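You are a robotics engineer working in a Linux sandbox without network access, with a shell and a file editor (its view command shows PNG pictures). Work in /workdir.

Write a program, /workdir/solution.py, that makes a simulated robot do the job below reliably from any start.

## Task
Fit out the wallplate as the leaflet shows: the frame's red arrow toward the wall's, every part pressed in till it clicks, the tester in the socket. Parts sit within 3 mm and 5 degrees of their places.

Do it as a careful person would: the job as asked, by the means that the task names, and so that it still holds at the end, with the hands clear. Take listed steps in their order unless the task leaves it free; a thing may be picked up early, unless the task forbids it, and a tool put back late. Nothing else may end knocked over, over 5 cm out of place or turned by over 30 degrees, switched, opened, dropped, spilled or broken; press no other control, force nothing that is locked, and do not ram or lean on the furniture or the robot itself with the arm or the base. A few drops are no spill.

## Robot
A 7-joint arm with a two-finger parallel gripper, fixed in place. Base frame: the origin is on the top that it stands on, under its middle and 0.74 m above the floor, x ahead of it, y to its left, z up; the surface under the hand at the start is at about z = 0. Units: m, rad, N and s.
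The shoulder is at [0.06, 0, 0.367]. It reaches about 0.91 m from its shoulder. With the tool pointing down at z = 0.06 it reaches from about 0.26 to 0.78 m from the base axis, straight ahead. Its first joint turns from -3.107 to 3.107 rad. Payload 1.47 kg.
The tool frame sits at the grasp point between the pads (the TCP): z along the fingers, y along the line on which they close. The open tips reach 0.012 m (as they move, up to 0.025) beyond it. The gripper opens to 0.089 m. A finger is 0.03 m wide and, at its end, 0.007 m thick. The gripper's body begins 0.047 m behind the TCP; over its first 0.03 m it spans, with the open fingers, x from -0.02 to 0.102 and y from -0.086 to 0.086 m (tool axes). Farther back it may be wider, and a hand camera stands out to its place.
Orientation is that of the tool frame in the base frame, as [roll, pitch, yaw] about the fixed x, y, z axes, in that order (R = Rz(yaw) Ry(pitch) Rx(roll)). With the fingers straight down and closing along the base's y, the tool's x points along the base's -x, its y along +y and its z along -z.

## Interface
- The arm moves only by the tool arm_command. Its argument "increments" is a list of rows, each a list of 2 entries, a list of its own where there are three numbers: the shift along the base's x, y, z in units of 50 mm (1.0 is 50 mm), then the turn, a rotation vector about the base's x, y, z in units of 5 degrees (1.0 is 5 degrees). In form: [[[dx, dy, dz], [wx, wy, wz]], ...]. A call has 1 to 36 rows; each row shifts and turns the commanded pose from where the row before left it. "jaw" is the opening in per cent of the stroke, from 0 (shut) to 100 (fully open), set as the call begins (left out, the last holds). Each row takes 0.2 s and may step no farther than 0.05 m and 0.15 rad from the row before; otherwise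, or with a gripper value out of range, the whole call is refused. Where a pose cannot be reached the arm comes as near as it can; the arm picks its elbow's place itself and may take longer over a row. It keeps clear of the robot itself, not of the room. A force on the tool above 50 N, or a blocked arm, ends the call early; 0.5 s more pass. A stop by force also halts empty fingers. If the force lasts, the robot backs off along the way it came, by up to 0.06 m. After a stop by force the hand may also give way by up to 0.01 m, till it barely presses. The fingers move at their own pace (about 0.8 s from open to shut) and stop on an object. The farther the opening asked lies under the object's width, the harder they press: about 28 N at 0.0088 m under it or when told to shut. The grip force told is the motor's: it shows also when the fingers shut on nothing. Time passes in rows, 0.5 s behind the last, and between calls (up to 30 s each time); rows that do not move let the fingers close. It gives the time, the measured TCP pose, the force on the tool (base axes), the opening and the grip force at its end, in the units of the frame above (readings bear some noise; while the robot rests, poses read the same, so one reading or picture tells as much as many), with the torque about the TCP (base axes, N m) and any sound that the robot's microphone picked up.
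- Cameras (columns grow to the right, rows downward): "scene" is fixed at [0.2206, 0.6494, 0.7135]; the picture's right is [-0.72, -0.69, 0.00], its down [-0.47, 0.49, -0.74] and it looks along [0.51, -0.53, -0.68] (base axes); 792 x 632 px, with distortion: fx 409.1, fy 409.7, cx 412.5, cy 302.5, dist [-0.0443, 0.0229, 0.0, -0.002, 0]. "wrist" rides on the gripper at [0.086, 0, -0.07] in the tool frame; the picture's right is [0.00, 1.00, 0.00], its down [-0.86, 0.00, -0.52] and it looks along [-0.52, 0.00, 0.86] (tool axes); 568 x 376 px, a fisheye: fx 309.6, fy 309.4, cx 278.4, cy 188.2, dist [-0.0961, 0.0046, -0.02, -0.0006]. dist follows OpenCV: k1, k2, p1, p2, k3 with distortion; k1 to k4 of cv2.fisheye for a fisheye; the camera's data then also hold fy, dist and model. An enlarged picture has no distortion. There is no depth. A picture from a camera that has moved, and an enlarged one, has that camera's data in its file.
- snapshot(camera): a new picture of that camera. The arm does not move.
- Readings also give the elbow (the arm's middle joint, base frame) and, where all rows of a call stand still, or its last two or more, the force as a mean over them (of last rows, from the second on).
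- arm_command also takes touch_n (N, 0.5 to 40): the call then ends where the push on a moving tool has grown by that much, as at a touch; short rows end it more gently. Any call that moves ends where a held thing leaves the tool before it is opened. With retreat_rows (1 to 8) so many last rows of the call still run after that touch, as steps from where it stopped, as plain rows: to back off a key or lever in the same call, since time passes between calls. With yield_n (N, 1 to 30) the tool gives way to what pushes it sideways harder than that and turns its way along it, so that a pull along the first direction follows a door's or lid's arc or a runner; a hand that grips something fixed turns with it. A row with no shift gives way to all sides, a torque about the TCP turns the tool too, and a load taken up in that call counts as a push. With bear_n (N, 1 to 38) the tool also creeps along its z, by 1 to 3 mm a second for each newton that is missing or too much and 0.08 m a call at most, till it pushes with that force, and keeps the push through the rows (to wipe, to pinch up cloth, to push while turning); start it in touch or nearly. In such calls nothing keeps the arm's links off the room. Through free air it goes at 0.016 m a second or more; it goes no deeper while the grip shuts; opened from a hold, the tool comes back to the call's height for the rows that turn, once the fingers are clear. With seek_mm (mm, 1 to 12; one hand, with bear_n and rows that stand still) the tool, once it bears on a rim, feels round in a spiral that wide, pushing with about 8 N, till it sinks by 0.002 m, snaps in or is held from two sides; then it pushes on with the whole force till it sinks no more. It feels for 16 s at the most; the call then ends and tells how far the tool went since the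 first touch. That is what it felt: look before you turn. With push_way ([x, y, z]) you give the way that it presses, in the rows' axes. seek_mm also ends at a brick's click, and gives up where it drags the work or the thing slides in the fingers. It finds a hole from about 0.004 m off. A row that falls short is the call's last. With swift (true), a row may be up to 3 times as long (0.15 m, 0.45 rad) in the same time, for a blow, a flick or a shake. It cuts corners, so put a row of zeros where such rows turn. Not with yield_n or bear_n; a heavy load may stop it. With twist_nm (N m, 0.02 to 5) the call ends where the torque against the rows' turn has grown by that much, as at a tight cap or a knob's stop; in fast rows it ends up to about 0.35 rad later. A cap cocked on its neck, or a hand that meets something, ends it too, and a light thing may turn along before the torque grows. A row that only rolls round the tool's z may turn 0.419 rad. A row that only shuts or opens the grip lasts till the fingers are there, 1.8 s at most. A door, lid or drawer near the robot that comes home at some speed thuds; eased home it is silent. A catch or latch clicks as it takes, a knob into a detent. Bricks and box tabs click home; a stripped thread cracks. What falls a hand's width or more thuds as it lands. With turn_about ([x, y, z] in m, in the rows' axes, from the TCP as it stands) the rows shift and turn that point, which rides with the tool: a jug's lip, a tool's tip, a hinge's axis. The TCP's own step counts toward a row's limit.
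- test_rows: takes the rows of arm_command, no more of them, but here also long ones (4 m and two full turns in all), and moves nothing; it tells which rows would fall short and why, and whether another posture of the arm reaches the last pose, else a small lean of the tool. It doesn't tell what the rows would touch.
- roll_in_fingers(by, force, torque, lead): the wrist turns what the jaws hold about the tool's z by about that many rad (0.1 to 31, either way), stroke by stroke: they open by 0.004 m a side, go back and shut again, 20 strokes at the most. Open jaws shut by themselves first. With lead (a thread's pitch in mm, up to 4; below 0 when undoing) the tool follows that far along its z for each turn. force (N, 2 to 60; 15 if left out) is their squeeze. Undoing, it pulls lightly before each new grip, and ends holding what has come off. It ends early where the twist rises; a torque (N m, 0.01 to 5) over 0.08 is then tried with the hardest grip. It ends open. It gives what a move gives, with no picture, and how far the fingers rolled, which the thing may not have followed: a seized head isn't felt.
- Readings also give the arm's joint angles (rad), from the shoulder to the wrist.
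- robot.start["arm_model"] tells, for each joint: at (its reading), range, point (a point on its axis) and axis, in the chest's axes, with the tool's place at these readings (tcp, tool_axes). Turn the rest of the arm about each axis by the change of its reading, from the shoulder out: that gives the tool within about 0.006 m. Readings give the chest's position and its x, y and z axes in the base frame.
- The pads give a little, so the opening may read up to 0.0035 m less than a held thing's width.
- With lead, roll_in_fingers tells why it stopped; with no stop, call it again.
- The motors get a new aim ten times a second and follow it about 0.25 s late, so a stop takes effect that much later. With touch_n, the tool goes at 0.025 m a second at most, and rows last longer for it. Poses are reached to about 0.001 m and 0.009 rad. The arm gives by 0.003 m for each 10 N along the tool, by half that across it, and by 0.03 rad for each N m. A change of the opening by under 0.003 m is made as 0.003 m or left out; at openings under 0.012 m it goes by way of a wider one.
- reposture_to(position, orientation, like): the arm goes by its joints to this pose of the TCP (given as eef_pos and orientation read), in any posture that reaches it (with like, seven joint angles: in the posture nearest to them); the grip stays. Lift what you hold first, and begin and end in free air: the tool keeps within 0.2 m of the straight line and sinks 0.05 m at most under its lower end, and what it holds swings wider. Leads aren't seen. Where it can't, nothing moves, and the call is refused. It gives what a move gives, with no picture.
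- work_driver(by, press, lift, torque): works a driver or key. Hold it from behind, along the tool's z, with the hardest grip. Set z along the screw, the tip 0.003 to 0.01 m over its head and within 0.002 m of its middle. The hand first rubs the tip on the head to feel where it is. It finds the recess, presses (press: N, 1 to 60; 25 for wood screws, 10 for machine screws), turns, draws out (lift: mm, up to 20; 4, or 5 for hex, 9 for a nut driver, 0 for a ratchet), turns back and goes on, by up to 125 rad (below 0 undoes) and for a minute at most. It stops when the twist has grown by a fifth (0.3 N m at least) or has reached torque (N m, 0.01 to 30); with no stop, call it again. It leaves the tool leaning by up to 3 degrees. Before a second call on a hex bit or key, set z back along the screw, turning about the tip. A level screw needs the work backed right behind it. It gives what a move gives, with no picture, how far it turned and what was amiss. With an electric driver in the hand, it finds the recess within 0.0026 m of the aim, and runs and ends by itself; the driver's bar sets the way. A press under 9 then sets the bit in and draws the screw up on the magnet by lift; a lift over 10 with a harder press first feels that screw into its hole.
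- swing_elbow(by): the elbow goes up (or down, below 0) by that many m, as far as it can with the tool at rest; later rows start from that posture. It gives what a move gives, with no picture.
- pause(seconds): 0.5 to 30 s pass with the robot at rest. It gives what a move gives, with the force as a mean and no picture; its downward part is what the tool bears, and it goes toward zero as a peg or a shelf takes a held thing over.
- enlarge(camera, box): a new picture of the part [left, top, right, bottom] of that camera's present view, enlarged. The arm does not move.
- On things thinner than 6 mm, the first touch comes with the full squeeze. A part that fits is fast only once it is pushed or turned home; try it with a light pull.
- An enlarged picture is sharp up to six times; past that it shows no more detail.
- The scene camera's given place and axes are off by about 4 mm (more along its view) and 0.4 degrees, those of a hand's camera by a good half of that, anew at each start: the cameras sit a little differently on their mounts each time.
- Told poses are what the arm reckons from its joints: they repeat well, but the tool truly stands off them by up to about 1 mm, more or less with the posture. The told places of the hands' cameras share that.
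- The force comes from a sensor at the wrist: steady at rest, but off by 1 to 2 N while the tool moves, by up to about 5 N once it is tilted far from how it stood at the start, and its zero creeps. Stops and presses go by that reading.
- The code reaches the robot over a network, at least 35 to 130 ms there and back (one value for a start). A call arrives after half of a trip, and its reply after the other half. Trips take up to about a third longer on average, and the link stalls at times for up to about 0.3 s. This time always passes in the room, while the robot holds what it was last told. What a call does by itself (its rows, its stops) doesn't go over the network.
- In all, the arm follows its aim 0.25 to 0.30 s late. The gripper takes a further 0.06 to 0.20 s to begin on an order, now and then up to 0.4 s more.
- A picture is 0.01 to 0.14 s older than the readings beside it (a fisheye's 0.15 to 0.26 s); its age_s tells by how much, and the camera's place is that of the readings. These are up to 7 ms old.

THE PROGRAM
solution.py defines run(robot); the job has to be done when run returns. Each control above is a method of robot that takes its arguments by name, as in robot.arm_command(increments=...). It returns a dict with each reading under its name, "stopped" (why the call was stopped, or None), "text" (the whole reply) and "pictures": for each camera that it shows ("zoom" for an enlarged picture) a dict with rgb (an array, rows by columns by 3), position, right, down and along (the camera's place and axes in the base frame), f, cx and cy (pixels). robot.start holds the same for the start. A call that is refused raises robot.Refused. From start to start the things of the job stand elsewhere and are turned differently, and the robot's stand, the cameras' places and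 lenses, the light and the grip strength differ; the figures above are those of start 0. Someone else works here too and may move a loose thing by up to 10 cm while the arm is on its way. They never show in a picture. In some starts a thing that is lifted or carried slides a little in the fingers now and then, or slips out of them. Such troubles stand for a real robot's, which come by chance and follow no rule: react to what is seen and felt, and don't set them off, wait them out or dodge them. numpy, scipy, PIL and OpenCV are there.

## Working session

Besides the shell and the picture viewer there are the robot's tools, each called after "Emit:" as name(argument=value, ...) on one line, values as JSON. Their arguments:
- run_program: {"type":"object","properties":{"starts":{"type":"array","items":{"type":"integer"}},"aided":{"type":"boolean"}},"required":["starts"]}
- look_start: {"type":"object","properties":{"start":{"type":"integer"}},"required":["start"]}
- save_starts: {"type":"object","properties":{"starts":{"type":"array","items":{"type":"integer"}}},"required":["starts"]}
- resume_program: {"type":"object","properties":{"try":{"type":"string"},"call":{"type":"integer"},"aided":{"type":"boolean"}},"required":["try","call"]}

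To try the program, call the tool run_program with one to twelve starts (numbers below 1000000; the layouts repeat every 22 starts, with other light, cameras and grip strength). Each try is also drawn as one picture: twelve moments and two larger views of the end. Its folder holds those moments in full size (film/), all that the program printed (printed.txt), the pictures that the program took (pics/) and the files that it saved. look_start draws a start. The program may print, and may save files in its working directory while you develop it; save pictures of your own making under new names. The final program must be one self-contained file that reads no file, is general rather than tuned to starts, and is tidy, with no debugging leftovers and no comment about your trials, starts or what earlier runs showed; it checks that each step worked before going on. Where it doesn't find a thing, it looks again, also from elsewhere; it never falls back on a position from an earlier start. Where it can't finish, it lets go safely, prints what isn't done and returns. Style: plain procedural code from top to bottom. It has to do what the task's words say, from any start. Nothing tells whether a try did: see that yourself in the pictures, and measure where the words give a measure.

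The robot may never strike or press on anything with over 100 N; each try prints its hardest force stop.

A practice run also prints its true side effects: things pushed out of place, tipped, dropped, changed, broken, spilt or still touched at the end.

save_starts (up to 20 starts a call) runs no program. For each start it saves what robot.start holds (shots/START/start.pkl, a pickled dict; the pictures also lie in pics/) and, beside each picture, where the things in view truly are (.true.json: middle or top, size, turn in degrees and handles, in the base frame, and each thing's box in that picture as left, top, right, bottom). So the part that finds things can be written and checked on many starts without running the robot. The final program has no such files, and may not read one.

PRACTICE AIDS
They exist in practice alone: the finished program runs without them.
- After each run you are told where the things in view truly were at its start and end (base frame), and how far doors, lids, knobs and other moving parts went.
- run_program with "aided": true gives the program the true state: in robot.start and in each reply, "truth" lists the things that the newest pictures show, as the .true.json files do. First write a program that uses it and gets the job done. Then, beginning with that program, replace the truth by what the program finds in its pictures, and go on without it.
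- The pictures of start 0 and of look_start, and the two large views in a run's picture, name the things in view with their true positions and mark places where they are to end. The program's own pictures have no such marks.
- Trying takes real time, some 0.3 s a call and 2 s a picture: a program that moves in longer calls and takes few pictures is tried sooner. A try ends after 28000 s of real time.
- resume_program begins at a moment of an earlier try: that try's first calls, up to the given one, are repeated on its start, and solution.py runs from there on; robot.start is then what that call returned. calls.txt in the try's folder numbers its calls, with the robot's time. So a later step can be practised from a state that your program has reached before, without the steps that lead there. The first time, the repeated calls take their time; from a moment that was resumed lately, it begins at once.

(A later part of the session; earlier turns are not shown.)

```bash
cd /workdir && wc -l s*_*.py && cat s6_job.py
```

```text
  238 s1_shapes.py
  337 s2_vision.py
  151 s3_room.py
  222 s4_arm.py
  259 s5_plan.py
  513 s6_job.py
 1720 total


# ---------------------------------------------------------------- finding things

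SURE, LIKELY = 0.45, 0.25
BOX_FLOOR = 4


def go_to_best(tools, costs, margin=15):
    """Travels to the cheapest of these tool poses that can be reached, and tells whether there was one."""
    clear = hand_clear(tools, arm.gap, margin)
    if not clear.any():
        return False
    tools = tools[clear]
    joints, strains = postures(tools[:, None], [arm.joints] * len(tools))
    costs = np.array(costs)[clear] + strains
    for best in np.argsort(costs)[:3]:
        if np.isfinite(costs[best]) and find_way(joints[best]):
            travel(tools[best], joints[best])
            return True
    return False


def overlook(azimuth, radius, height):
    """A wide picture from high up: straight down, or back toward the robot when close to it. None if out of reach."""
    eye = moved(shift(x=60) @ turn(z=azimuth), np.array([(radius, 0, height)]))[0]
    if room.wall is not None:
        eye -= room.wall[:3, 1] * max(0, (eye - room.wall[:3, 3]) @ room.wall[:3, 1] - 170)
    tools = [shift(*eye) @ turn(z=azimuth + aside) @ turn(y=-31 * (radius > 400)) @ turn(x=180) @ shift(*-CAMERA[:3, 3])
             for aside in (0, 20, -20)]
    if not go_to_best(np.array(tools), (0, 1, 1)):
        return None
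    return snapshot()


def look_at(centre, half, earlier=(), slant=15, side=UP):
    """An enlarged picture round a point, at about a slant from a side and unlike the earlier ones; or None."""
    outward = shift(*centre) @ turn(z=heading(centre - 60 * X))
    tools = np.array([outward @ turn(x=aside, y=-lean) @ turn(z=roll) @ turn(x=180) @ shift(-25, 0, -90 - 0.6 * half)
                      for lean in (-20, 0, 20, 40, 55) for aside in (-25, 0, 25) for roll in range(0, 360, 45)])
    cameras = tools @ CAMERA
    costs = ((np.degrees(np.arccos(unit(cameras[:, :3, 3] - centre) @ unit(side))) - slant) / 15) ** 2
    for pic in earlier:
        costs += 5 * np.exp(-(np.linalg.norm(turned(inverse(pic.told) @ cameras), axis=1) / 60) ** 2)
    return close_up(centre, half) if go_to_best(tools, costs) else None


def views_round(centre, half):
    """Enlarged pictures of the space round a point, from all round."""
    pics = []
    for _ in range(4):
        pics.append(look_at(centre, half, pics, slant=20))
        if pics[-1] is None:
            raise RuntimeError("there is no place to look from")
    return pics


def wall_in(pic):
    """The wall's rough pose in a wide picture, by its yellow box, and how well it fits."""
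    prepare(pic)
    fits, seen = shown(pic, pic.fits, GRID + 35 * UP)
    yellow = cv2.GaussianBlur(fits[..., PAINT["yellow"]] * seen, (0, 0), 30 / CELL)
    found = [item for place in peaks_of(yellow, 80, 0.2)[:4]
             for item in match(pic, SHAPES["wall"], guesses_at("wall", place, rests("wall")), 40, 5, [])]
    gain, T = max(found, key=lambda item: item[0], default=(0, None))
    return T, gain / (200 * 170)


def find_wall():
    """Finds the wall, and fits its pose and the camera's mount to close views from all round."""
    ahead = heading(arm.tool[:3, 3] - 60 * X)
    for aside in (0, 40, -40, 80, -80):
        pic = overlook(ahead + aside, 480, 500)
        if pic is None:
            continue
        balance_white(pic)
        T, fit = wall_in(pic)
        if fit > 0.15:
            break
    else:
        raise RuntimeError("the wall is nowhere to be seen")
    first = [close_up(T[:3, 3], 160)]
    room.wall = right_way_round(first, "wall", recognise(first, "wall", [T], 15, [])[0], [])[0]
    assume_clutter()
    pics = views_round(room.wall[:3, 3], 130)
    T, outline = refine(first + pics, SHAPES["wall"], room.wall, [], (5, 5, 0.03, 0.05, 0.05, 5), (5, 3, 2, 1.2, 0.8),
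                        calibrate=True)
    room.wall = right_way_round(first + pics, "wall", T, [])[0]
    log("wall", room.wall[:3, 3].round(1), turned(room.wall).round(2), round(fit, 2), round(outline, 2), eyes.fix[:3, 3].round(1), turned(eyes.fix).round(2))  # DEV
    if outline < 0.2:
        raise RuntimeError("the wall could not be measured")


def survey():
    """Maps the top round the wall."""
    ahead = heading(room.wall[:3, 3] - 60 * X)
    open_to(STROKE)
    pics = [overlook(ahead + aside, radius, 420) for aside, radius in
            ((-45, 370), (0, 370), (45, 370), (40, 480), (22, 620), (0, 550), (-25, 550), (-40, 480))]
    log("  survey", [pic is not None for pic in pics].count(True))  # DEV
    map_room([pic for pic in pics if pic is not None])


def forget(kind, T, pic):
    """Clears a part off the map, with whatever the picture shows to be bare top round it."""
    near = np.linalg.norm(GRID[..., :2] - middle_of(SHAPES[kind], T)[:2], axis=-1) < SHAPES[kind].radius + 35
    prepare(pic)
    hidden = np.zeros_like(near)
    hidden[near] = cast(SHAPES[kind], T, eye_of(pic), unit(GRID[near] - eye_of(pic)))[1] >= 0
    gone = grown(hidden | (footprint(SHAPES[kind], T) > 0), 5) > 0
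    gone[near] |= bare_at([pic], GRID[near])
    room.clutter[gone] = 0
    room.paints[gone] = np.eye(len(PAINTS))[PAINT["top"]]
    redraw()


def checked(pics, kind, T, quality):
    """A recognised pose and how sure it is: not at all if another module fits better, and less for the plain knob."""
    rivals = MODULES if kind in MODULES else [kind]
    best = max(rivals, key=lambda rival: sum(judge(pic, SHAPES[rival], T, known_things())[0] for pic in pics))
    log("  identify", kind, best, round(quality, 2), T[:3, 3].round(1), turned(T).round(0))  # DEV
    return T, quality * (best == kind) - 0.1 * (kind == "knob")


def identify(pics, kind, guesses, scope):
    return checked(pics, kind, *recognise(pics, kind, guesses, scope, known_things()))


def keyed(kind, T, pics):
    """Turns a part's pose the right way round, where that matters, with more pictures till it is plain."""
    if kind not in ("frame", "tester", "knob") and (kind != "red" or T[2, 2] < 0.9):
        return T
    ends = T[:3, 2] * (1, 1, 0)
    for side in (UP - ends, UP + ends, UP - ends, None):
        T, margin = right_way_round(pics, kind, T, known_things())
        log("  margin", round(margin))  # DEV
        if margin > 22 or side is None:
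            return T
        if pic := look_at(T[:3, 3], SHAPES[kind].radius + 30, pics, 10, side):
            pics = pics + [pic]
            T = refine(pics, SHAPES[kind], T, known_things(), (2, 2, 0.1, 0.2, 0.2, 2), (2, 1, 0.6))[0]


def examine(kind, place):
    """Looks for a part that rests at a place on the top, from elsewhere too if in doubt. Gives its pose, or None."""
    pics = []
    while len(pics) < 3 and (pic := look_at(place + 12 * UP, SHAPES[kind].radius + 30, pics)):
        T, quality = identify([pic], kind, guesses_at(kind, place, rests(kind)), 20)
        if quality > SURE:
            forget(kind, T, pic)
            return keyed(kind, T, [pic])
        if quality < LIKELY:
            break
        pics.append(pic)
    return None


def search_round(kind, centre, scope):
    """Looks from all round for a part that may have fallen anyhow near a point. Gives its pose, or None."""
    pics = views_round(centre, SHAPES[kind].radius + scope)
    for place in strange_places(pics, SHAPES[kind], centre, scope, known_things()):
        T, quality = checked(pics, kind, *recognise_loose(pics, kind, place, known_things()))
        if quality > SURE:
            forget(kind, T, pics[0])
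            return keyed(kind, T, pics)
    return None


def knob_on_white():
    """Looks for the knob on the wall's white face, where only its shading shows. Gives its pose, or None."""
    x, y = on_wall_axes()
    face, rims = (abs(x) < 100) & (abs(y) < 85), np.zeros(RADIUS.shape, np.float32)
    points = GRID[face] + (room.heights[face, None] + 8) * UP
    rims[face] = np.mean([rim_seen(pic, points, 11) for pic in views_round(room.wall[:3, 3], 125)], axis=0)
    log("  rims", [(p[:2].tolist(), round(float(under(rims, p)), 2)) for p in peaks_of(rims, 15, 0.5)[:4]])  # DEV
    for place in peaks_of(rims, 15, 0.7)[:3]:
        place[2] = under(room.heights, place)
        pics = views_round(place + 8 * UP, 40)
        fits = [refine(pics, SHAPES["knob"], T, known_things(), (5, 5, 2, 3, 3, 10), (4, 3, 2, 1.5, 1, 0.6))
                for T in guesses_at("knob", place, rests("knob"))]
        T, outline = max(fits, key=lambda item: item[1])
        log("  faint", round(outline, 2), T[:3, 3].round(1), turned(T).round())  # DEV
        if outline > 0.6:
            return keyed("knob", T, pics)
    return None


def find(kind):
    """Looks for a part where it was last seen, if it has been, and then at the likely places on the map."""
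    places = room.last_seen + likely_places(kind, rests(kind), 8)
    for place in places:
        if (T := examine(kind, place)) is not None:
            return T
    for place in places[:4]:
        if (T := search_round(kind, place + 20 * UP, 35)) is not None:
            return T
    raise RuntimeError(f"the {kind} part was not found")


def find_in_box():
    """The kind and pose of a part that lies in the wall's box, or None."""
    pics = views_round(room.wall[:3, 3], 70)
    found = [(*identify(pics, kind, guesses_at(kind, (*place[:2], BOX_FLOOR), [way]), 15), kind)
             for kind in (*MODULES, "tester", "knob")
             for place in strange_places(pics, SHAPES[kind], room.wall[:3, 3] - 20 * UP, 48, known_things())[:1]
             for way in rests(kind)]
    T, quality, kind = max(found, key=lambda item: item[1], default=(None, 0, None))
    return (kind, T) if quality > LIKELY else None


# ---------------------------------------------------------------- handling

DOWN = [0, 0, -1]


def last_look(kind, T):
    """A part's pose as it shows from the hand's place: by its edges, which glare spares, or else by its paints."""
    body = SHAPES[kind]
    pics = [close_up(middle_of(body, T), body.radius + 20)]
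    seen, quality = refine(pics, body, T, known_things(), (3, 3, 0.03, 0.1, 0.1, 3), (3, 2, 1.5, 1, 0.6))
    log("  last", round(quality, 2), (seen - T)[:3, 3].round(1))  # DEV
    if quality < 0.6:
        seen, quality = max((seen, quality - 0.2), identify(pics, kind, [T], 10), key=lambda item: item[1])
    if quality < LIKELY:
        raise RuntimeError(f"the {kind} part is no longer where it was")
    return pose(T[:3, :3], seen[:3, 3]) if kind == "knob" and abs(T[2, 2]) > 0.99 else seen


def seen_in_hand(held):
    """The held part's pose in the tool frame as a new picture shows it, and the share of its outline that agrees."""
    body, T = SHAPES[held.kind], arm.tool @ held.seen
    pic = close_up(middle_of(body, T), body.radius + 15)
    T, outline = refine([pic], body, T, known_things(), (3, 0.5, 1.5, 0.5, 5, 1), (4, 2.5, 1.5, 1, 0.6),
                        arm.tool[:3, :3])
    return inverse(arm.tool) @ T, outline


def release(gap):
    """Opens the fingers and draws them back, slowly at first."""
    arm.held = None
    open_to(gap)
    clear = backed(arm.tool, BACK_OFF)
    follow([backed(arm.tool, distance) for distance in (1, 2, 4, 6, 9, 14)])
    slide(clear)


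def pick(kind, T, grasp):
    """Takes a part after a last look at it, notes how it sits between the fingers, and lifts it."""
    width = grasp.pinch.width
    open_to(grasp.gap)
    travel(backed(grasp.tool, BACK_OFF), grasp.joints)
    T = last_look(kind, T)
    tool = T @ grasp.grip
    slide(tool, step=5, touch_n=4)
    if distance_from(tool) > 3:
        release(grasp.gap)
        raise RuntimeError(f"the fingers met something on their way to the {kind} part")
    stand_still(6, jaw=0)
    if not (15 if grasp.pinch.rough else max(width - 4, 1.5)) < arm.gap < width + 2:
        release(grasp.gap)
        raise RuntimeError(f"the fingers did not close on the {kind} part as they should")
    place = inverse(arm.tool) @ T
    place[1, 3] = inverse(grasp.grip)[1, 3]
    held = SimpleNamespace(kind=kind, width=arm.gap, grasp=grasp, lay=T, pose=place, seen=place)
    held.seen, held.outline = seen_in_hand(held)
    log("  picked", round(arm.gap, 1), "of", round(width, 1), (arm.tool - tool)[:3, 3].round(1), "bias", (held.seen - held.pose)[:3, 3].round(1), turned(held.seen @ inverse(held.pose)).round(1), round(held.outline, 2))  # DEV
    arm.held = held
    slide(raised(arm.tool, LIFT))


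def check_hold():
    """Follows a small shift of the part between the fingers. Tells whether it still sits well enough."""
    held = arm.held
    seen, outline = seen_in_hand(held)
    now = seen @ inverse(held.seen) @ held.pose
    drift = np.linalg.norm((inverse(now) - held.grasp.grip)[:3, 3])
    log("  hold", round(outline, 2), (now - held.pose)[:3, 3].round(1), turned(now @ inverse(held.pose)).round(1))  # DEV
    if outline < 0.5 * held.outline or drift > 5 or np.linalg.norm(turned(now @ held.grasp.grip)) > 8:
        return False
    held.pose, held.seen = now, seen
    return True


def set_down(move):
    """Lowers the held part at the move's goal till it touches, and lets go."""
    travel(move.run[0], move.joints)
    if not move.grasp.pinch.rough:
        check_hold()
    tool = move.goal @ inverse(arm.held.pose)
    slide(raised(tool, 40))
    slide(raised(tool, -8), step=2, touch_n=2)
    log("  set", (arm.tool - tool)[:3, 3].round(1))  # DEV
    release(move.gap)


def push_home(forces):
    """Pushes down harder and harder till there is a click, and eases off. Tells whether there was one."""
    snaps = arm.snaps
    for force in forces:
        if arm.snaps == snaps:
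            stand_still(10, bear_n=force, push_way=DOWN)
            log("  push", force, (inverse(room.wall) @ arm.tool)[:3, 3].round(1), arm.snaps - snaps)  # DEV
    stand_still(8, bear_n=2, push_way=DOWN)
    return arm.snaps > snaps


def insert(move, seat):
    """Feels the held part into its seat, pushes it as far as is good for it, and lets go."""
    travel(move.run[0], move.joints)
    for _ in range(2):
        if not check_hold():
            raise RuntimeError(f"the {seat.kind} part has slid in the fingers")
        tool = move.goal @ inverse(arm.held.pose)
        off = lambda: (inverse(room.wall)[:3, :3] @ (arm.tool - tool)[:3, 3]).round(1)  # DEV
        slide(raised(tool, seat.entry + 8))
        hook("hover", seat)  # DEV
        slide(raised(tool, seat.short), step=2, touch_n=3)
        log("  touch", off())  # DEV
        for _ in range(2):
            if arm.tool[2, 3] - tool[2, 3] > seat.rim:
                stand_still(5, bear_n=5, seek_mm=3, push_way=DOWN)
                log("  seek", off())  # DEV
        if arm.tool[2, 3] - tool[2, 3] < seat.rim and np.hypot(*(arm.tool - tool)[:2, 3]) < 5:
            if seat.forces:
                push_home(seat.forces)
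                log("  eased", off())  # DEV
            return release(arm.held.width + seat.play)
        slide(raised(arm.tool, seat.entry + 15))
    raise RuntimeError(f"the {seat.kind} part would not go into its seat")


def press(seat):
    """Presses a part that lies in its seat home with the fingertips. If it sticks, they rub it round a little."""
    place, line, gap = seat.press
    open_to(gap)
    tools = np.array([backed(room.wall @ seat.pose @ facing(-Z, sign * line, place), tip_reach(gap) + 35)
                      for sign in both(1)])
    if not go_to_best(tools, (0, 0), margin=2.5):
        raise RuntimeError(f"the {seat.kind} part is out of the fingertips' reach")
    level = arm.tool[2, 3] - 35
    slide(raised(arm.tool, -37), step=2, touch_n=3)
    log("  down", round(arm.tool[2, 3] - level, 1))  # DEV
    if arm.tool[2, 3] - level < seat.rim and not push_home([20]):
        spiral = [shift(*turn(z=60 * k)[:3, 0] * min(1 + k / 6, 3, 24 - k)) @ arm.tool for k in range(25)]
        follow(spiral, bear_n=4, push_way=DOWN)
        push_home([20, 30, 38])
    release(gap)


def drag(move):
    """Sets the shut fingertips on a part and draws it along."""
    above, first, last = move.run
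    open_to(0)
    travel(above, move.joints)
    slide(raised(first, 8), step=5, touch_n=4)
    slide(raised(first, -4), step=1, touch_n=3)
    log("  down", (arm.tool - first)[:3, 3].round(1))  # DEV
    if distance_from(first) < 8:
        slide(last @ inverse(first) @ arm.tool, step=1.5, bear_n=5, push_way=DOWN)
        log("  dragged", (arm.tool - last)[:3, 3].round(1))  # DEV
    slide(backed(raised(arm.tool, 8), BACK_OFF))


def free_hand():
    """Lifts the hand, and puts what it holds down at a free spot, lying as it did."""
    slide(raised(arm.tool, np.clip(200 - arm.tool[2, 3], 0, LIFT)))
    if held := arm.held:
        moves = resting_moves(held.kind, [held.grasp], grounded(SHAPES[held.kind], held.lay), arm.tool[:3, 3])
        if not moves:
            raise RuntimeError(f"there is no place to put the {held.kind} part down")
        set_down(moves[0])


def finish():
    """Ends with the hand empty and clear. As a last resort, what it holds is lowered and let go on the spot."""
    try:
        free_hand()
    except (RuntimeError, arm.robot.Refused):
        if arm.held:
            arm.held = None
            slide(raised(arm.tool, -arm.tool[2, 3]), touch_n=2)
            release(arm.gap + 10)


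# ---------------------------------------------------------------- the job

def seat_for(kind, place, entry, rim, press, turns=(0, 180), short=-1, forces=(20, 30), play=9):
    """Where a part ends on the wall, the turns that it may have there, and how it goes in.

    Heights are over that place: the part may first touch at entry, is in its seat below rim, and is lowered
    to short. It is pushed with the forces and let go with some play between the fingers. Press is the place
    for the fingertips on it, the line on which they close, and their opening.
    """
    return SimpleNamespace(kind=kind, pose=shift(*place), entry=entry, rim=rim, press=press, turns=turns, short=short,
                           forces=forces, play=play)


def slot_for(kind, column, row):
    return seat_for(kind, (25 * column, 24.4 * row, 2.5), 31, 6, ((0, 5, 8.5), X, 26),
                    turns=(0,) if kind == "red" else (0, 180), play=9 if column < 0 else 3.5)


STEPS = [
    seat_for("frame", (0, 0, 2.5), 10, 5, ((0, 0, 0), Y, 80), turns=(0,)),
    slot_for("black", -1, -1), slot_for("yellow", -1, 0), slot_for("white", -1, 1),
    slot_for("red", 1, -1), slot_for("white", 1, 0), slot_for("blue", 1, 1),
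    seat_for("cover", (0, 0, 11), 20, 14, ((0, 0, 0), Y, 85), short=10.5, forces=()),
    seat_for("tester", (25, -24.4, 3), 28, 17.2, ((0, 0, 45), X, 12), turns=(0,), forces=(8,)),
    seat_for("knob", (25, 24.4, 12), 10, 5, ((0, 0, 15), Y, 0), turns=range(0, 360, 45)),
]


def in_seat(seat, T):
    """Whether a part at pose T lies in its seat, though perhaps not yet home."""
    off = inverse(room.wall @ seat.pose) @ T
    angles = [np.linalg.norm(turned(off @ turn(z=angle))) for angle in seat.turns]
    upright = off[2, 2] > 0.98 if seat.kind == "knob" else min(angles) < 10
    return upright and np.hypot(*off[:2, 3]) < 3 and off[2, 3] < seat.rim


def bring(seat, T):
    """Takes a part from pose T into its seat with as many regrips as it needs. A cramped one is drawn out first."""
    kind = seat.kind
    for count in range(7):
        room.last_seen = [middle_of(SHAPES[kind], T) * (1, 1, 0)]
        move = next_move(kind, T, seat)
        log("  cost", move and round(move.cost, 1))  # DEV
        if move is None or (move.cost > CRAMPED and count < 2):
            move = drag_move(kind, T, open_places(kind, T)) or move
        if move is None:
            raise RuntimeError(f"there is no way to take the {kind} part")
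        log("  move", move.fits, round(move.cost, 1), "lean", round(lean_of(move.grasp.tool if move.grasp else move.run[0])), round(lean_of(move.run[1])), "gap", move.grasp and round(move.grasp.gap, 1), move.goal[:3, 3].round())  # DEV
        if move.grasp is None:
            drag(move)
        else:
            pick(kind, T, move.grasp)
            if move.fits:
                return insert(move, seat)
            set_down(move)
        T = examine(kind, middle_of(SHAPES[kind], move.goal) * (1, 1, 0))
        if T is None:
            raise RuntimeError(f"the {kind} part is not where it was left")
    raise RuntimeError(f"the {kind} part could not be turned to fit")


def clear_box():
    """Takes out whatever lies in the wall's box, first drawing it to the middle if it lies too near a side."""
    for _ in range(5):
        if not (found := find_in_box()):
            return
        kind, T = found
        move = next_move(kind, T, next(seat for seat in STEPS if seat.kind == kind), aside=True)
        log("  box", kind, move and round(move.cost, 1), (inverse(room.wall) @ T @ shift(*SHAPES[kind].middle))[:3, 3].round(1))  # DEV
        if (move is None or move.cost > CRAMPED) and (way := drag_move(kind, T, [room.wall[:3, 3]])):
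            drag(way)
        elif move:
            pick(kind, T, move.grasp)
            set_down(move)
            survey()
    raise RuntimeError("the wall's box could not be cleared")


def all_home():
    """Whether the clicks that were heard, less those undone, account for one part more than is fitted."""
    return arm.snaps - arm.pops > len(room.fitted)


def fit(seat):
    """Fits a part, starting afresh after each trouble. An earlier part that springs out is pressed home again."""
    snaps, pops, room.last_seen = arm.snaps, arm.pops, []
    for attempt in range(10):
        arm.whim = np.clip(attempt - 1, 0, 3) / 2
        try:
            T = None
            if attempt:
                free_hand()
                survey()
                T = search_round(seat.kind, room.wall[:3, 3] + 20 * UP, 110)
                if T is None and seat.kind == "knob":
                    T = knob_on_white()
            if T is not None and in_seat(seat, T):
                press(seat)
            if T is None and seat is STEPS[0]:
                clear_box()
            if arm.snaps == snaps:
                bring(seat, find(seat.kind) if T is None else T)
            for other in STEPS[len(room.fitted)::-1]:
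                if not all_home() and (other is seat or arm.pops > pops):
                    press(other)
        except (RuntimeError, arm.robot.Refused) as trouble:
            print(f"Trouble with the {seat.kind} part: {trouble}.")
        if all_home():
            room.fitted.append((SHAPES[seat.kind], room.wall @ seat.pose))
            return redraw()
    raise RuntimeError(f"the {seat.kind} part did not click home")


def run(robot):
    arm.robot = robot
    read_model(robot.start)
    note(robot.start)
    assume_clutter()
    try:
        slide(raised(arm.tool, max(0, 340 - arm.tool[2, 3])))
        find_wall()
        survey()
        for seat in STEPS:
            checkpoint(seat)  # DEV
            fit(seat)
        print("The wallplate is fitted out.")
    except (RuntimeError, robot.Refused) as trouble:
        print(f"Stopped: {trouble}. Not fitted:", ", ".join(seat.kind for seat in STEPS[len(room.fitted):]))
    finish()
```

```bash
cd /workdir && cat s2_vision.py
```

```text
# ---------------------------------------------------------------- seeing

CAMERA = facing((-0.517, 0, 0.856), (-0.856, 0, -0.517), (86, 0, -70))
TOP_COLOUR = np.array([0.55, 0.615, 0.55])
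HALF_TURN = turn(z=180)

eyes = SimpleNamespace(fix=np.eye(4), white=np.full(3, 180.0))


def picture(data, gap):
    """A picture of the hand camera, with the place that is told for it."""
    told = facing(data["along"], data["down"], 1000 * np.array(data["position"]))
    return SimpleNamespace(rgb=data["rgb"], told=told, hand=hand_shape(round(gap)), lens=data.get("dist"),
                           focus=np.array([data["f"], data.get("fy", data["f"])]),
                           centre=np.array([data["cx"], data["cy"]]))


def eye_of(pic):
    return (pic.told @ eyes.fix)[:3, 3]


def pixels(pic, points, fix=None):
    """Where points show in a picture, and whether they are inside it."""
    local = moved(inverse(pic.told @ (eyes.fix if fix is None else fix)), points)
    off = np.hypot(local[..., 0], local[..., 1]) + 1e-9
    angle = np.arctan2(off, local[..., 2])
    if pic.lens is None:
        spread = np.tan(np.minimum(angle, 1.5))
    else:
        spread = angle * np.polyval([*pic.lens[::-1], 1], np.minimum(angle, 1.1) ** 2)
    at = local[..., :2] * (spread / off)[..., None] * pic.focus + pic.centre
    inside = (angle < 1.05) & (at > 1).all(-1) & (at < np.array(pic.rgb.shape[1::-1]) - 2).all(-1)
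    return at.astype(np.float32), inside


def sample(image, at):
    return cv2.remap(image, at[..., 0], at[..., 1], cv2.INTER_LINEAR, borderMode=cv2.BORDER_REPLICATE)


def blurred(pic, sigma):
    return cv2.GaussianBlur(pic.rgb, (0, 0), sigma).astype(np.float32)


def balance_white(pic):
    """Takes the light's colour and strength from the green top."""
    rgb = blurred(pic, 2).reshape(-1, 3) + 1
    green = np.log(rgb) @ [-0.5, 1, -0.5]
    top = (green > 0.06) & (green < 0.2) & (rgb[:, 1] > np.maximum(rgb[:, 0], 50))
    if top.mean() > 0.03:
        eyes.white = np.median(rgb[top], axis=0) / TOP_COLOUR


def paint_fits(rgb):
    """How well each colour agrees with each paint, from 0 to 1."""
    logs = np.log(rgb / eyes.white.astype(np.float32) + 0.06)
    light = logs.mean(-1)
    warm, green = logs[..., 0] - logs[..., 2], logs[..., 1] - (logs[..., 0] + logs[..., 2]) / 2
    costs = np.stack([((warm - np.clip(warm, *warmth)) / 0.08) ** 2
                      + ((green - np.interp(warm, warmth, greenness)) / (0.025 + 0.02 * abs(warm))) ** 2
                      + ((light - np.clip(light, *brightness)) / 0.12) ** 2
                      for warmth, greenness, brightness in PAINTS.values()], -1)
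    return np.exp((costs.min(-1, keepdims=True) - costs) / 4).astype(np.float32)


def cast_all(things, eye, rays):
    """The nearest of several things along each ray: its distance, and its paint, or else the top's."""
    far, paint = np.full(len(rays), 1e6), np.full(len(rays), PAINT["top"])
    for body, T in things:
        distance, met, _ = cast(body, T, eye, rays)
        paint, far = np.where(distance < far, met, paint), np.minimum(far, distance)
    return far, paint


def behind_hand(pic, rays):
    """How far rays go till they meet the hand that took the picture."""
    return cast(pic.hand, pic.told @ inverse(CAMERA), eye_of(pic), rays)[0]


def patch(pic, centre, half, step, known):
    """A square of rays round a point, with what a guess gains by showing each paint along each ray."""
    eye = eye_of(pic)
    reach = np.linalg.norm(centre - eye)
    axes = facing(centre - eye, pic.told[:3, 1])[:3, :3]
    line = np.arange(-round(half / step), round(half / step) + 1) * step
    points = centre + line[None, :, None] * axes[:, 0] + line[:, None, None] * axes[:, 1]
    at, inside = pixels(pic, points)
    rays = unit(points - eye)
    fits = paint_fits(sample(blurred(pic, max(0.3, 0.35 * step * pic.focus[0] / reach)), at))
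    far, paint = cast_all(known, eye, rays.reshape(-1, 3))
    hidden = (far < reach - 25) | (behind_hand(pic, rays.reshape(-1, 3)) < 1e5)
    seen = inside & ~hidden.reshape(inside.shape)
    expected = np.take_along_axis(fits, paint.reshape(*seen.shape, 1), -1)
    gains = (fits - np.maximum(expected, 0.5)) * seen[..., None] * np.float32(step ** 2)

    def locate(places):
        local = (places - eye) @ axes
        return np.float32(local[..., :2] / local[..., 2:] * reach / step + len(line) // 2)

    return SimpleNamespace(eye=eye, rays=rays, far=far.reshape(seen.shape), fits=fits, gains=gains, seen=seen,
                           locate=locate)


def match(pic, body, guesses, scope, step, known, plane=UP):
    """Slides each guessed pose along a plane to where its paints fit best. Gives a gain and a pose for each."""
    centre = middle_of(body, guesses[0])
    view = patch(pic, centre, body.radius + scope, step, known)
    margin = round(scope / step)
    size = len(view.rays) - 2 * margin
    rays = view.rays[margin:margin + size, margin:margin + size].reshape(-1, 3)
    ahead = unit(centre - view.eye)
    paints = np.unique(body.paints[:-1])
    found = []
    for T in guesses:
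        middle = middle_of(body, T)
        level = (middle - view.eye) @ plane
        T = shift(*(view.eye + ahead * level / (ahead @ plane) - middle)) @ T
        drawn = cast(body, T, view.eye, rays)[1].reshape(size, size)
        gain = sum(cv2.matchTemplate(view.gains[..., p], (drawn == p).astype(np.float32), cv2.TM_CCORR)
                   for p in paints)
        row, column = np.unravel_index(gain.argmax(), gain.shape)
        ray = view.rays[row + size // 2, column + size // 2]
        found.append((gain.max(), shift(*(level * (ray / (ray @ plane) - ahead / (ahead @ plane)))) @ T))
    return found


def ranked(items):
    """Items by their first entry, the highest first."""
    return sorted(items, key=lambda item: -item[0])


def judge(pic, body, T, known):
    """A pose's gain, how well its paints agree with the picture, and the share of it that is in view."""
    step = max(body.radius / 50, 0.7 * np.linalg.norm(T[:3, 3] - eye_of(pic)) / pic.focus[0])
    view = patch(pic, middle_of(body, T), body.radius, step, known)
    far, drawn, _ = (values.reshape(view.seen.shape) for values in cast(body, T, view.eye, view.rays.reshape(-1, 3)))
    rows, columns = np.nonzero((drawn >= 0) & view.seen & (far < view.far + 2))
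    shown = rows, columns, drawn[rows, columns]
    return view.gains[shown].sum(), view.fits[shown].sum() / (len(rows) + 1), len(rows) / (drawn >= 0).sum()


def edges_seen(pic, body, T, known):
    """The body's edge points that should show in a picture, and how plainly."""
    eye = eye_of(pic)
    rays = moved(T, body.marks) - eye
    reach = np.linalg.norm(rays, axis=1)
    aside = 0.15 * unit(np.cross(body.runs @ T[:3, :3].T, rays))
    (far1, paint1, face1), (far2, paint2, face2) = (cast(body, T, eye, unit(rays + s * aside)) for s in both(1))
    crease = (body.faces[face1, :3] * body.faces[face2, :3]).sum(1) < 0.5
    weight = np.where(paint1 != paint2, 1.0, np.where((abs(far1 - far2) > 2) | crease, 0.4, 0))
    index = np.flatnonzero((weight > 0) & (abs(np.minimum(far1, far2) - reach) < 0.9)
                           & pixels(pic, rays + eye)[1])
    cover = np.minimum(cast_all(known, eye, unit(rays[index]))[0], behind_hand(pic, unit(rays[index])))
    index = index[cover > reach[index] - 3]
    return index, weight[index]


def find_edges(pic, image, body, T, index, scope):
    """The picture's edges beside the body's: their pixels, their normals in mm per pixel, and which are clear."""
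    points = moved(T, body.marks[index])
    at = pixels(pic, points)[0]
    along = unit(pixels(pic, points + body.runs[index] @ T[:3, :3].T)[0] - at)
    across = along[:, ::-1] * np.float32([-1, 1])
    grain = np.linalg.norm(points.mean(0) - eye_of(pic)) / pic.focus[0]
    span = int(scope / grain) + 2
    steps = np.arange(-span - 2, span + 3, dtype=np.float32)
    lines = at[:, None] + steps[:, None] * across[:, None]
    profile = sum(sample(image, lines + k * along[:, None]) for k in (-2, 0, 2)) / 3
    slope = np.linalg.norm(profile[:, 2:] - profile[:, :-2], axis=2)
    before, middle, after = slope[:, :-2], slope[:, 1:-1], slope[:, 2:]
    peaks = (middle >= before) & (middle >= after) & (middle > 0.04)
    best = np.arange(len(at)), (peaks * np.sqrt(middle) * np.exp(-(steps[2:-2] / span) ** 2)).argmax(1)
    bend = before[best] - 2 * middle[best] + after[best]
    offset = steps[2:-2][best[1]] + np.clip((before[best] - after[best]) / (2 * bend - 1e-6), -1, 1)
    return at + offset[:, None] * across, across * grain, peaks[best]


def refine(pics, body, T, known, slack, scopes, axes=np.eye(3), calibrate=False):
    """Fits a pose to the pictures' edges, within ever smaller scopes. Slack is how far it may shift and turn.

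    Gives the pose and the share of its outline that lies on an edge. Can fit the camera's mount as well.
    """
    pivot = pose(axes, middle_of(body, T))
    slack = np.array([*slack, 2, 2, 2, 0.3, 0.3, 0.3] if calibrate else slack, float)
    images = [np.log(blurred(pic, 1) + 20) for pic in pics]

    def state(x):
        return pivot @ nudge(x[:6]) @ inverse(pivot) @ T, nudge(x[6:]) if calibrate else eyes.fix

    def misses(x):
        at, fix = state(x)
        return np.concatenate([((pixels(pic, moved(at, body.marks[index]), fix)[0] - spot) * normal).sum(1)
                               for pic, index, _, spot, normal, _ in seen])

    x = np.zeros(len(slack))
    for scope in scopes:
        at, eyes.fix = state(x)
        seen = []
        for pic, image in zip(pics, images):
            index, weight = edges_seen(pic, body, at, known)
            if len(index) > 10:
                seen.append((pic, index, weight, *find_edges(pic, image, body, at, index, scope)))
        if not seen:
            return T, 0.0
        weight, clear = (np.concatenate([entry[k] for entry in seen]) for k in (2, 5))
        miss = misses(x)
        slopes = np.array([(misses(x + 0.1 * e) - miss) / 0.1 for e in np.eye(len(x))]).T
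        for _ in range(4):
            trust = 8 * weight * clear / (1 + (3 * miss / scope) ** 2) ** 2
            step = np.linalg.solve(slopes.T * trust @ slopes + np.diag(slack ** -2),
                                   -slopes.T @ (trust * miss) - x / slack ** 2)
            x, miss = x + step, miss + slopes @ step
    at, eyes.fix = state(x)
    return at, (clear & (abs(miss) < 0.5))[weight == 1].sum() / ((weight == 1).sum() + 1)


def grounded(body, T):
    """A pose shifted so that the body touches z = 0 and has its middle over the origin."""
    return shift(*-middle_of(body, T)[:2], -moved(T, body.corners)[:, 2].min()) @ T


def rests(kind):
    """The ways a part can lie, the handiest first."""
    if kind in MODULES:
        tilts = [turn(), turn(x=85.5), turn(y=82.4), turn(y=151) if kind in ("black", "blue") else turn(x=180)]
    else:
        tilts = {"knob": [turn(), turn(x=91), turn(x=180)],
                 "tester": [turn(x=90), turn(y=90), turn(x=180)]}.get(kind, [turn()])
    return [grounded(SHAPES[kind], T) for T in tilts]


def guesses_at(kind, place, ways):
    """A part's poses at a place, in the given ways of lying and all round."""
    def headings(rest):
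        if abs(rest[2, 2]) < 0.99:
            return range(0, 360, 15)
        return [0] if kind == "knob" else range(0, 180, 10)
    return [shift(*place) @ turn(z=angle) @ rest for rest in ways for angle in headings(rest)]


def attitudes(kind):
    """Turns of a part all round. The flat parts are only tilted, and half turns about a part's z are left out."""
    flat = SHAPES[kind].radius > 50
    return [turn(z=angle) @ turn(x=tilt) @ turn(z=twist)
            for tilt in ((0, 10, 20, 30) if flat else np.linspace(0, 180, 9))
            for twist in np.arange(0, 180, 45 if flat else 22.5)[:1 if kind == "knob" or tilt % 180 == 0 else None]
            for angle in range(0, 360, 10 if flat else 15)]


def darker(pic, T, spots):
    """How much darker the first of some spots on a part shows than the others, as a logarithm."""
    reds = np.log(sample(blurred(pic, 1.5), pixels(pic, moved(T, np.array([spots], float)))[0])[0, :, 0] + 10)
    return np.median(reds[1:]) - reds[0]


def flipped(kind, T):
    """The pose that looks most like a given one: end for end for the knob, or else half a turn round."""
    return T @ (shift(z=15) @ turn(x=180) if kind == "knob" else HALF_TURN)


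def likeness(pic, kind, T, known):
    """How well a picture agrees with a pose in what tells it from the flipped one."""
    if kind == "red":
        return 25 * darker(pic, T, [(0, 3, 0.5), (0, -3, 0.5)])
    if kind == "knob":
        hole = darker(pic, T, [(0, 0, 0), *np.c_[circle(6.5), np.zeros(10)]])
        return 200 * (hole - 0.15) * (unit(T[:3, 3] - eye_of(pic)) @ T[:3, 2] > 0.4)
    return judge(pic, SHAPES[kind], T, known)[0]


def right_way_round(pics, kind, T, known):
    """Of a pose and the flipped one, that which the pictures favour, and by how much."""
    lead = sum(likeness(pic, kind, T, known) - likeness(pic, kind, flipped(kind, T), known) for pic in pics)
    return T if lead >= 0 else flipped(kind, T), abs(lead)


def best_fit(pics, body, roughs, known, slack, scopes):
    """Fits rough poses closely. Gives the best, and how sure it is, from 0 to 1."""
    results = []
    for rough in roughs:
        T, outline = refine(pics, body, rough, known, slack, scopes=scopes)
        gain, agreement, in_view = np.mean([judge(pic, body, T, known) for pic in pics], axis=0)
        results.append((gain * (1 + outline), T, outline * agreement * min(1, 2 * in_view) * (gain > 20)))
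    return ranked(results)[0][1:]


def recognise(pics, kind, guesses, scope, known):
    """The best of the guessed poses of a part, slid and turned on the level, and how sure it is."""
    body, roughs = SHAPES[kind], []
    for pic in pics:
        for _, T in ranked(match(pic, body, guesses, scope, body.radius / 20, known))[:3]:
            pivot = shift(*middle_of(body, T))
            near = [pivot @ turn(z=angle) @ inverse(pivot) @ T for angle in (0, -2.5, 2.5, -5, 5, -7.5, 7.5)]
            roughs.append(ranked(match(pic, body, near, body.radius / 10, body.radius / 40, known))[0][1])
    return best_fit(pics, body, roughs, known, (5, 5, 0.03, 0.1, 0.1, 10), (2.5, 1.5, 1, 0.6))


def strange_places(pics, body, centre, scope, known):
    """The places near a point at which all the pictures show a body's paints, and not those of the known things."""
    line = np.arange(-scope, scope + 1, 4.0)
    points = centre + np.stack(np.meshgrid(line, line, np.arange(4 - centre[2], 36, 4), indexing="ij"), -1)
    paints, gains = [paint for paint in body.paints[:-1] if paint != PAINT["brass"]], []
    for pic in pics:
        view = patch(pic, centre, 1.5 * scope, 1.5, known)
        at = view.locate(points).reshape(len(line), -1, 2)
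        gain, far = (sample(np.float32(values), at).reshape(points.shape[:3])
                     for values in (view.gains[..., paints].max(-1), view.far))
        gains.append(np.maximum(gain, 0) * (np.linalg.norm(points - view.eye, axis=-1) < far))
    bulk = ndimage.gaussian_filter(np.sort(gains, axis=0)[:2].mean(0), body.radius / 12, mode="constant")
    peaks = (bulk == ndimage.maximum_filter(bulk, 9)) & (bulk > max(0.3 * bulk.max(), 1 / body.radius))
    log("  strange", np.sort(bulk[peaks])[::-1].round(3))  # DEV
    return points[peaks][np.argsort(-bulk[peaks])[:3]]


def recognise_loose(pics, kind, centre, known):
    """The pose of a part that lies anyhow about a point, from pictures taken all round, and how sure it is."""
    body, roughs = SHAPES[kind], []
    guesses = [shift(*centre - middle_of(body, T)) @ T for T in attitudes(kind)]
    places = np.array([eye_of(pic) for pic in pics])
    for views in zip(*(match(pic, body, guesses, 0.7 * body.radius, body.radius / 16, known) for pic in pics)):
        rays = unit([middle_of(body, T) for _, T in views] - places)
        across = np.eye(3) - rays[:, :, None] * rays[:, None]
        middle = np.linalg.solve(across.sum(0), np.einsum("nab,nb->a", across, places))
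        T = views[0][1]
        roughs.append((sum(gain for gain, _ in views), shift(*middle - middle_of(body, T)) @ T))
    roughs = [T for _, T in ranked(roughs)[:12]]
    return best_fit(pics, body, roughs, known, (5, 5, 5, 12, 12, 12), (6, 4, 4, 2.5, 1.5, 1, 0.6))


def rim_seen(pic, points, radius):
    """How plainly a picture shows a white patch with a rim of about a radius round each point, from 0 to 1."""
    spokes = unit(np.cross((points - eye_of(pic))[:, None], circle(1, sides=24) @ pic.told[:3, :2].T))
    rings = points[:, None, None] + spokes[:, :, None] * (radius + np.array([-5, -3, -2, -1, 0, 1, 2, 3]))[:, None]
    rgb = sample(blurred(pic, 1), pixels(pic, rings.reshape(len(points), -1, 3))[0]).reshape(rings.shape)
    steps = abs(np.diff(np.log(rgb[:, :, 1:].sum(-1) + 20))).max(-1)
    return (np.tanh(steps / 0.025) * paint_fits(rgb[:, :, 0])[..., PAINT["white"]]).mean(1)
```

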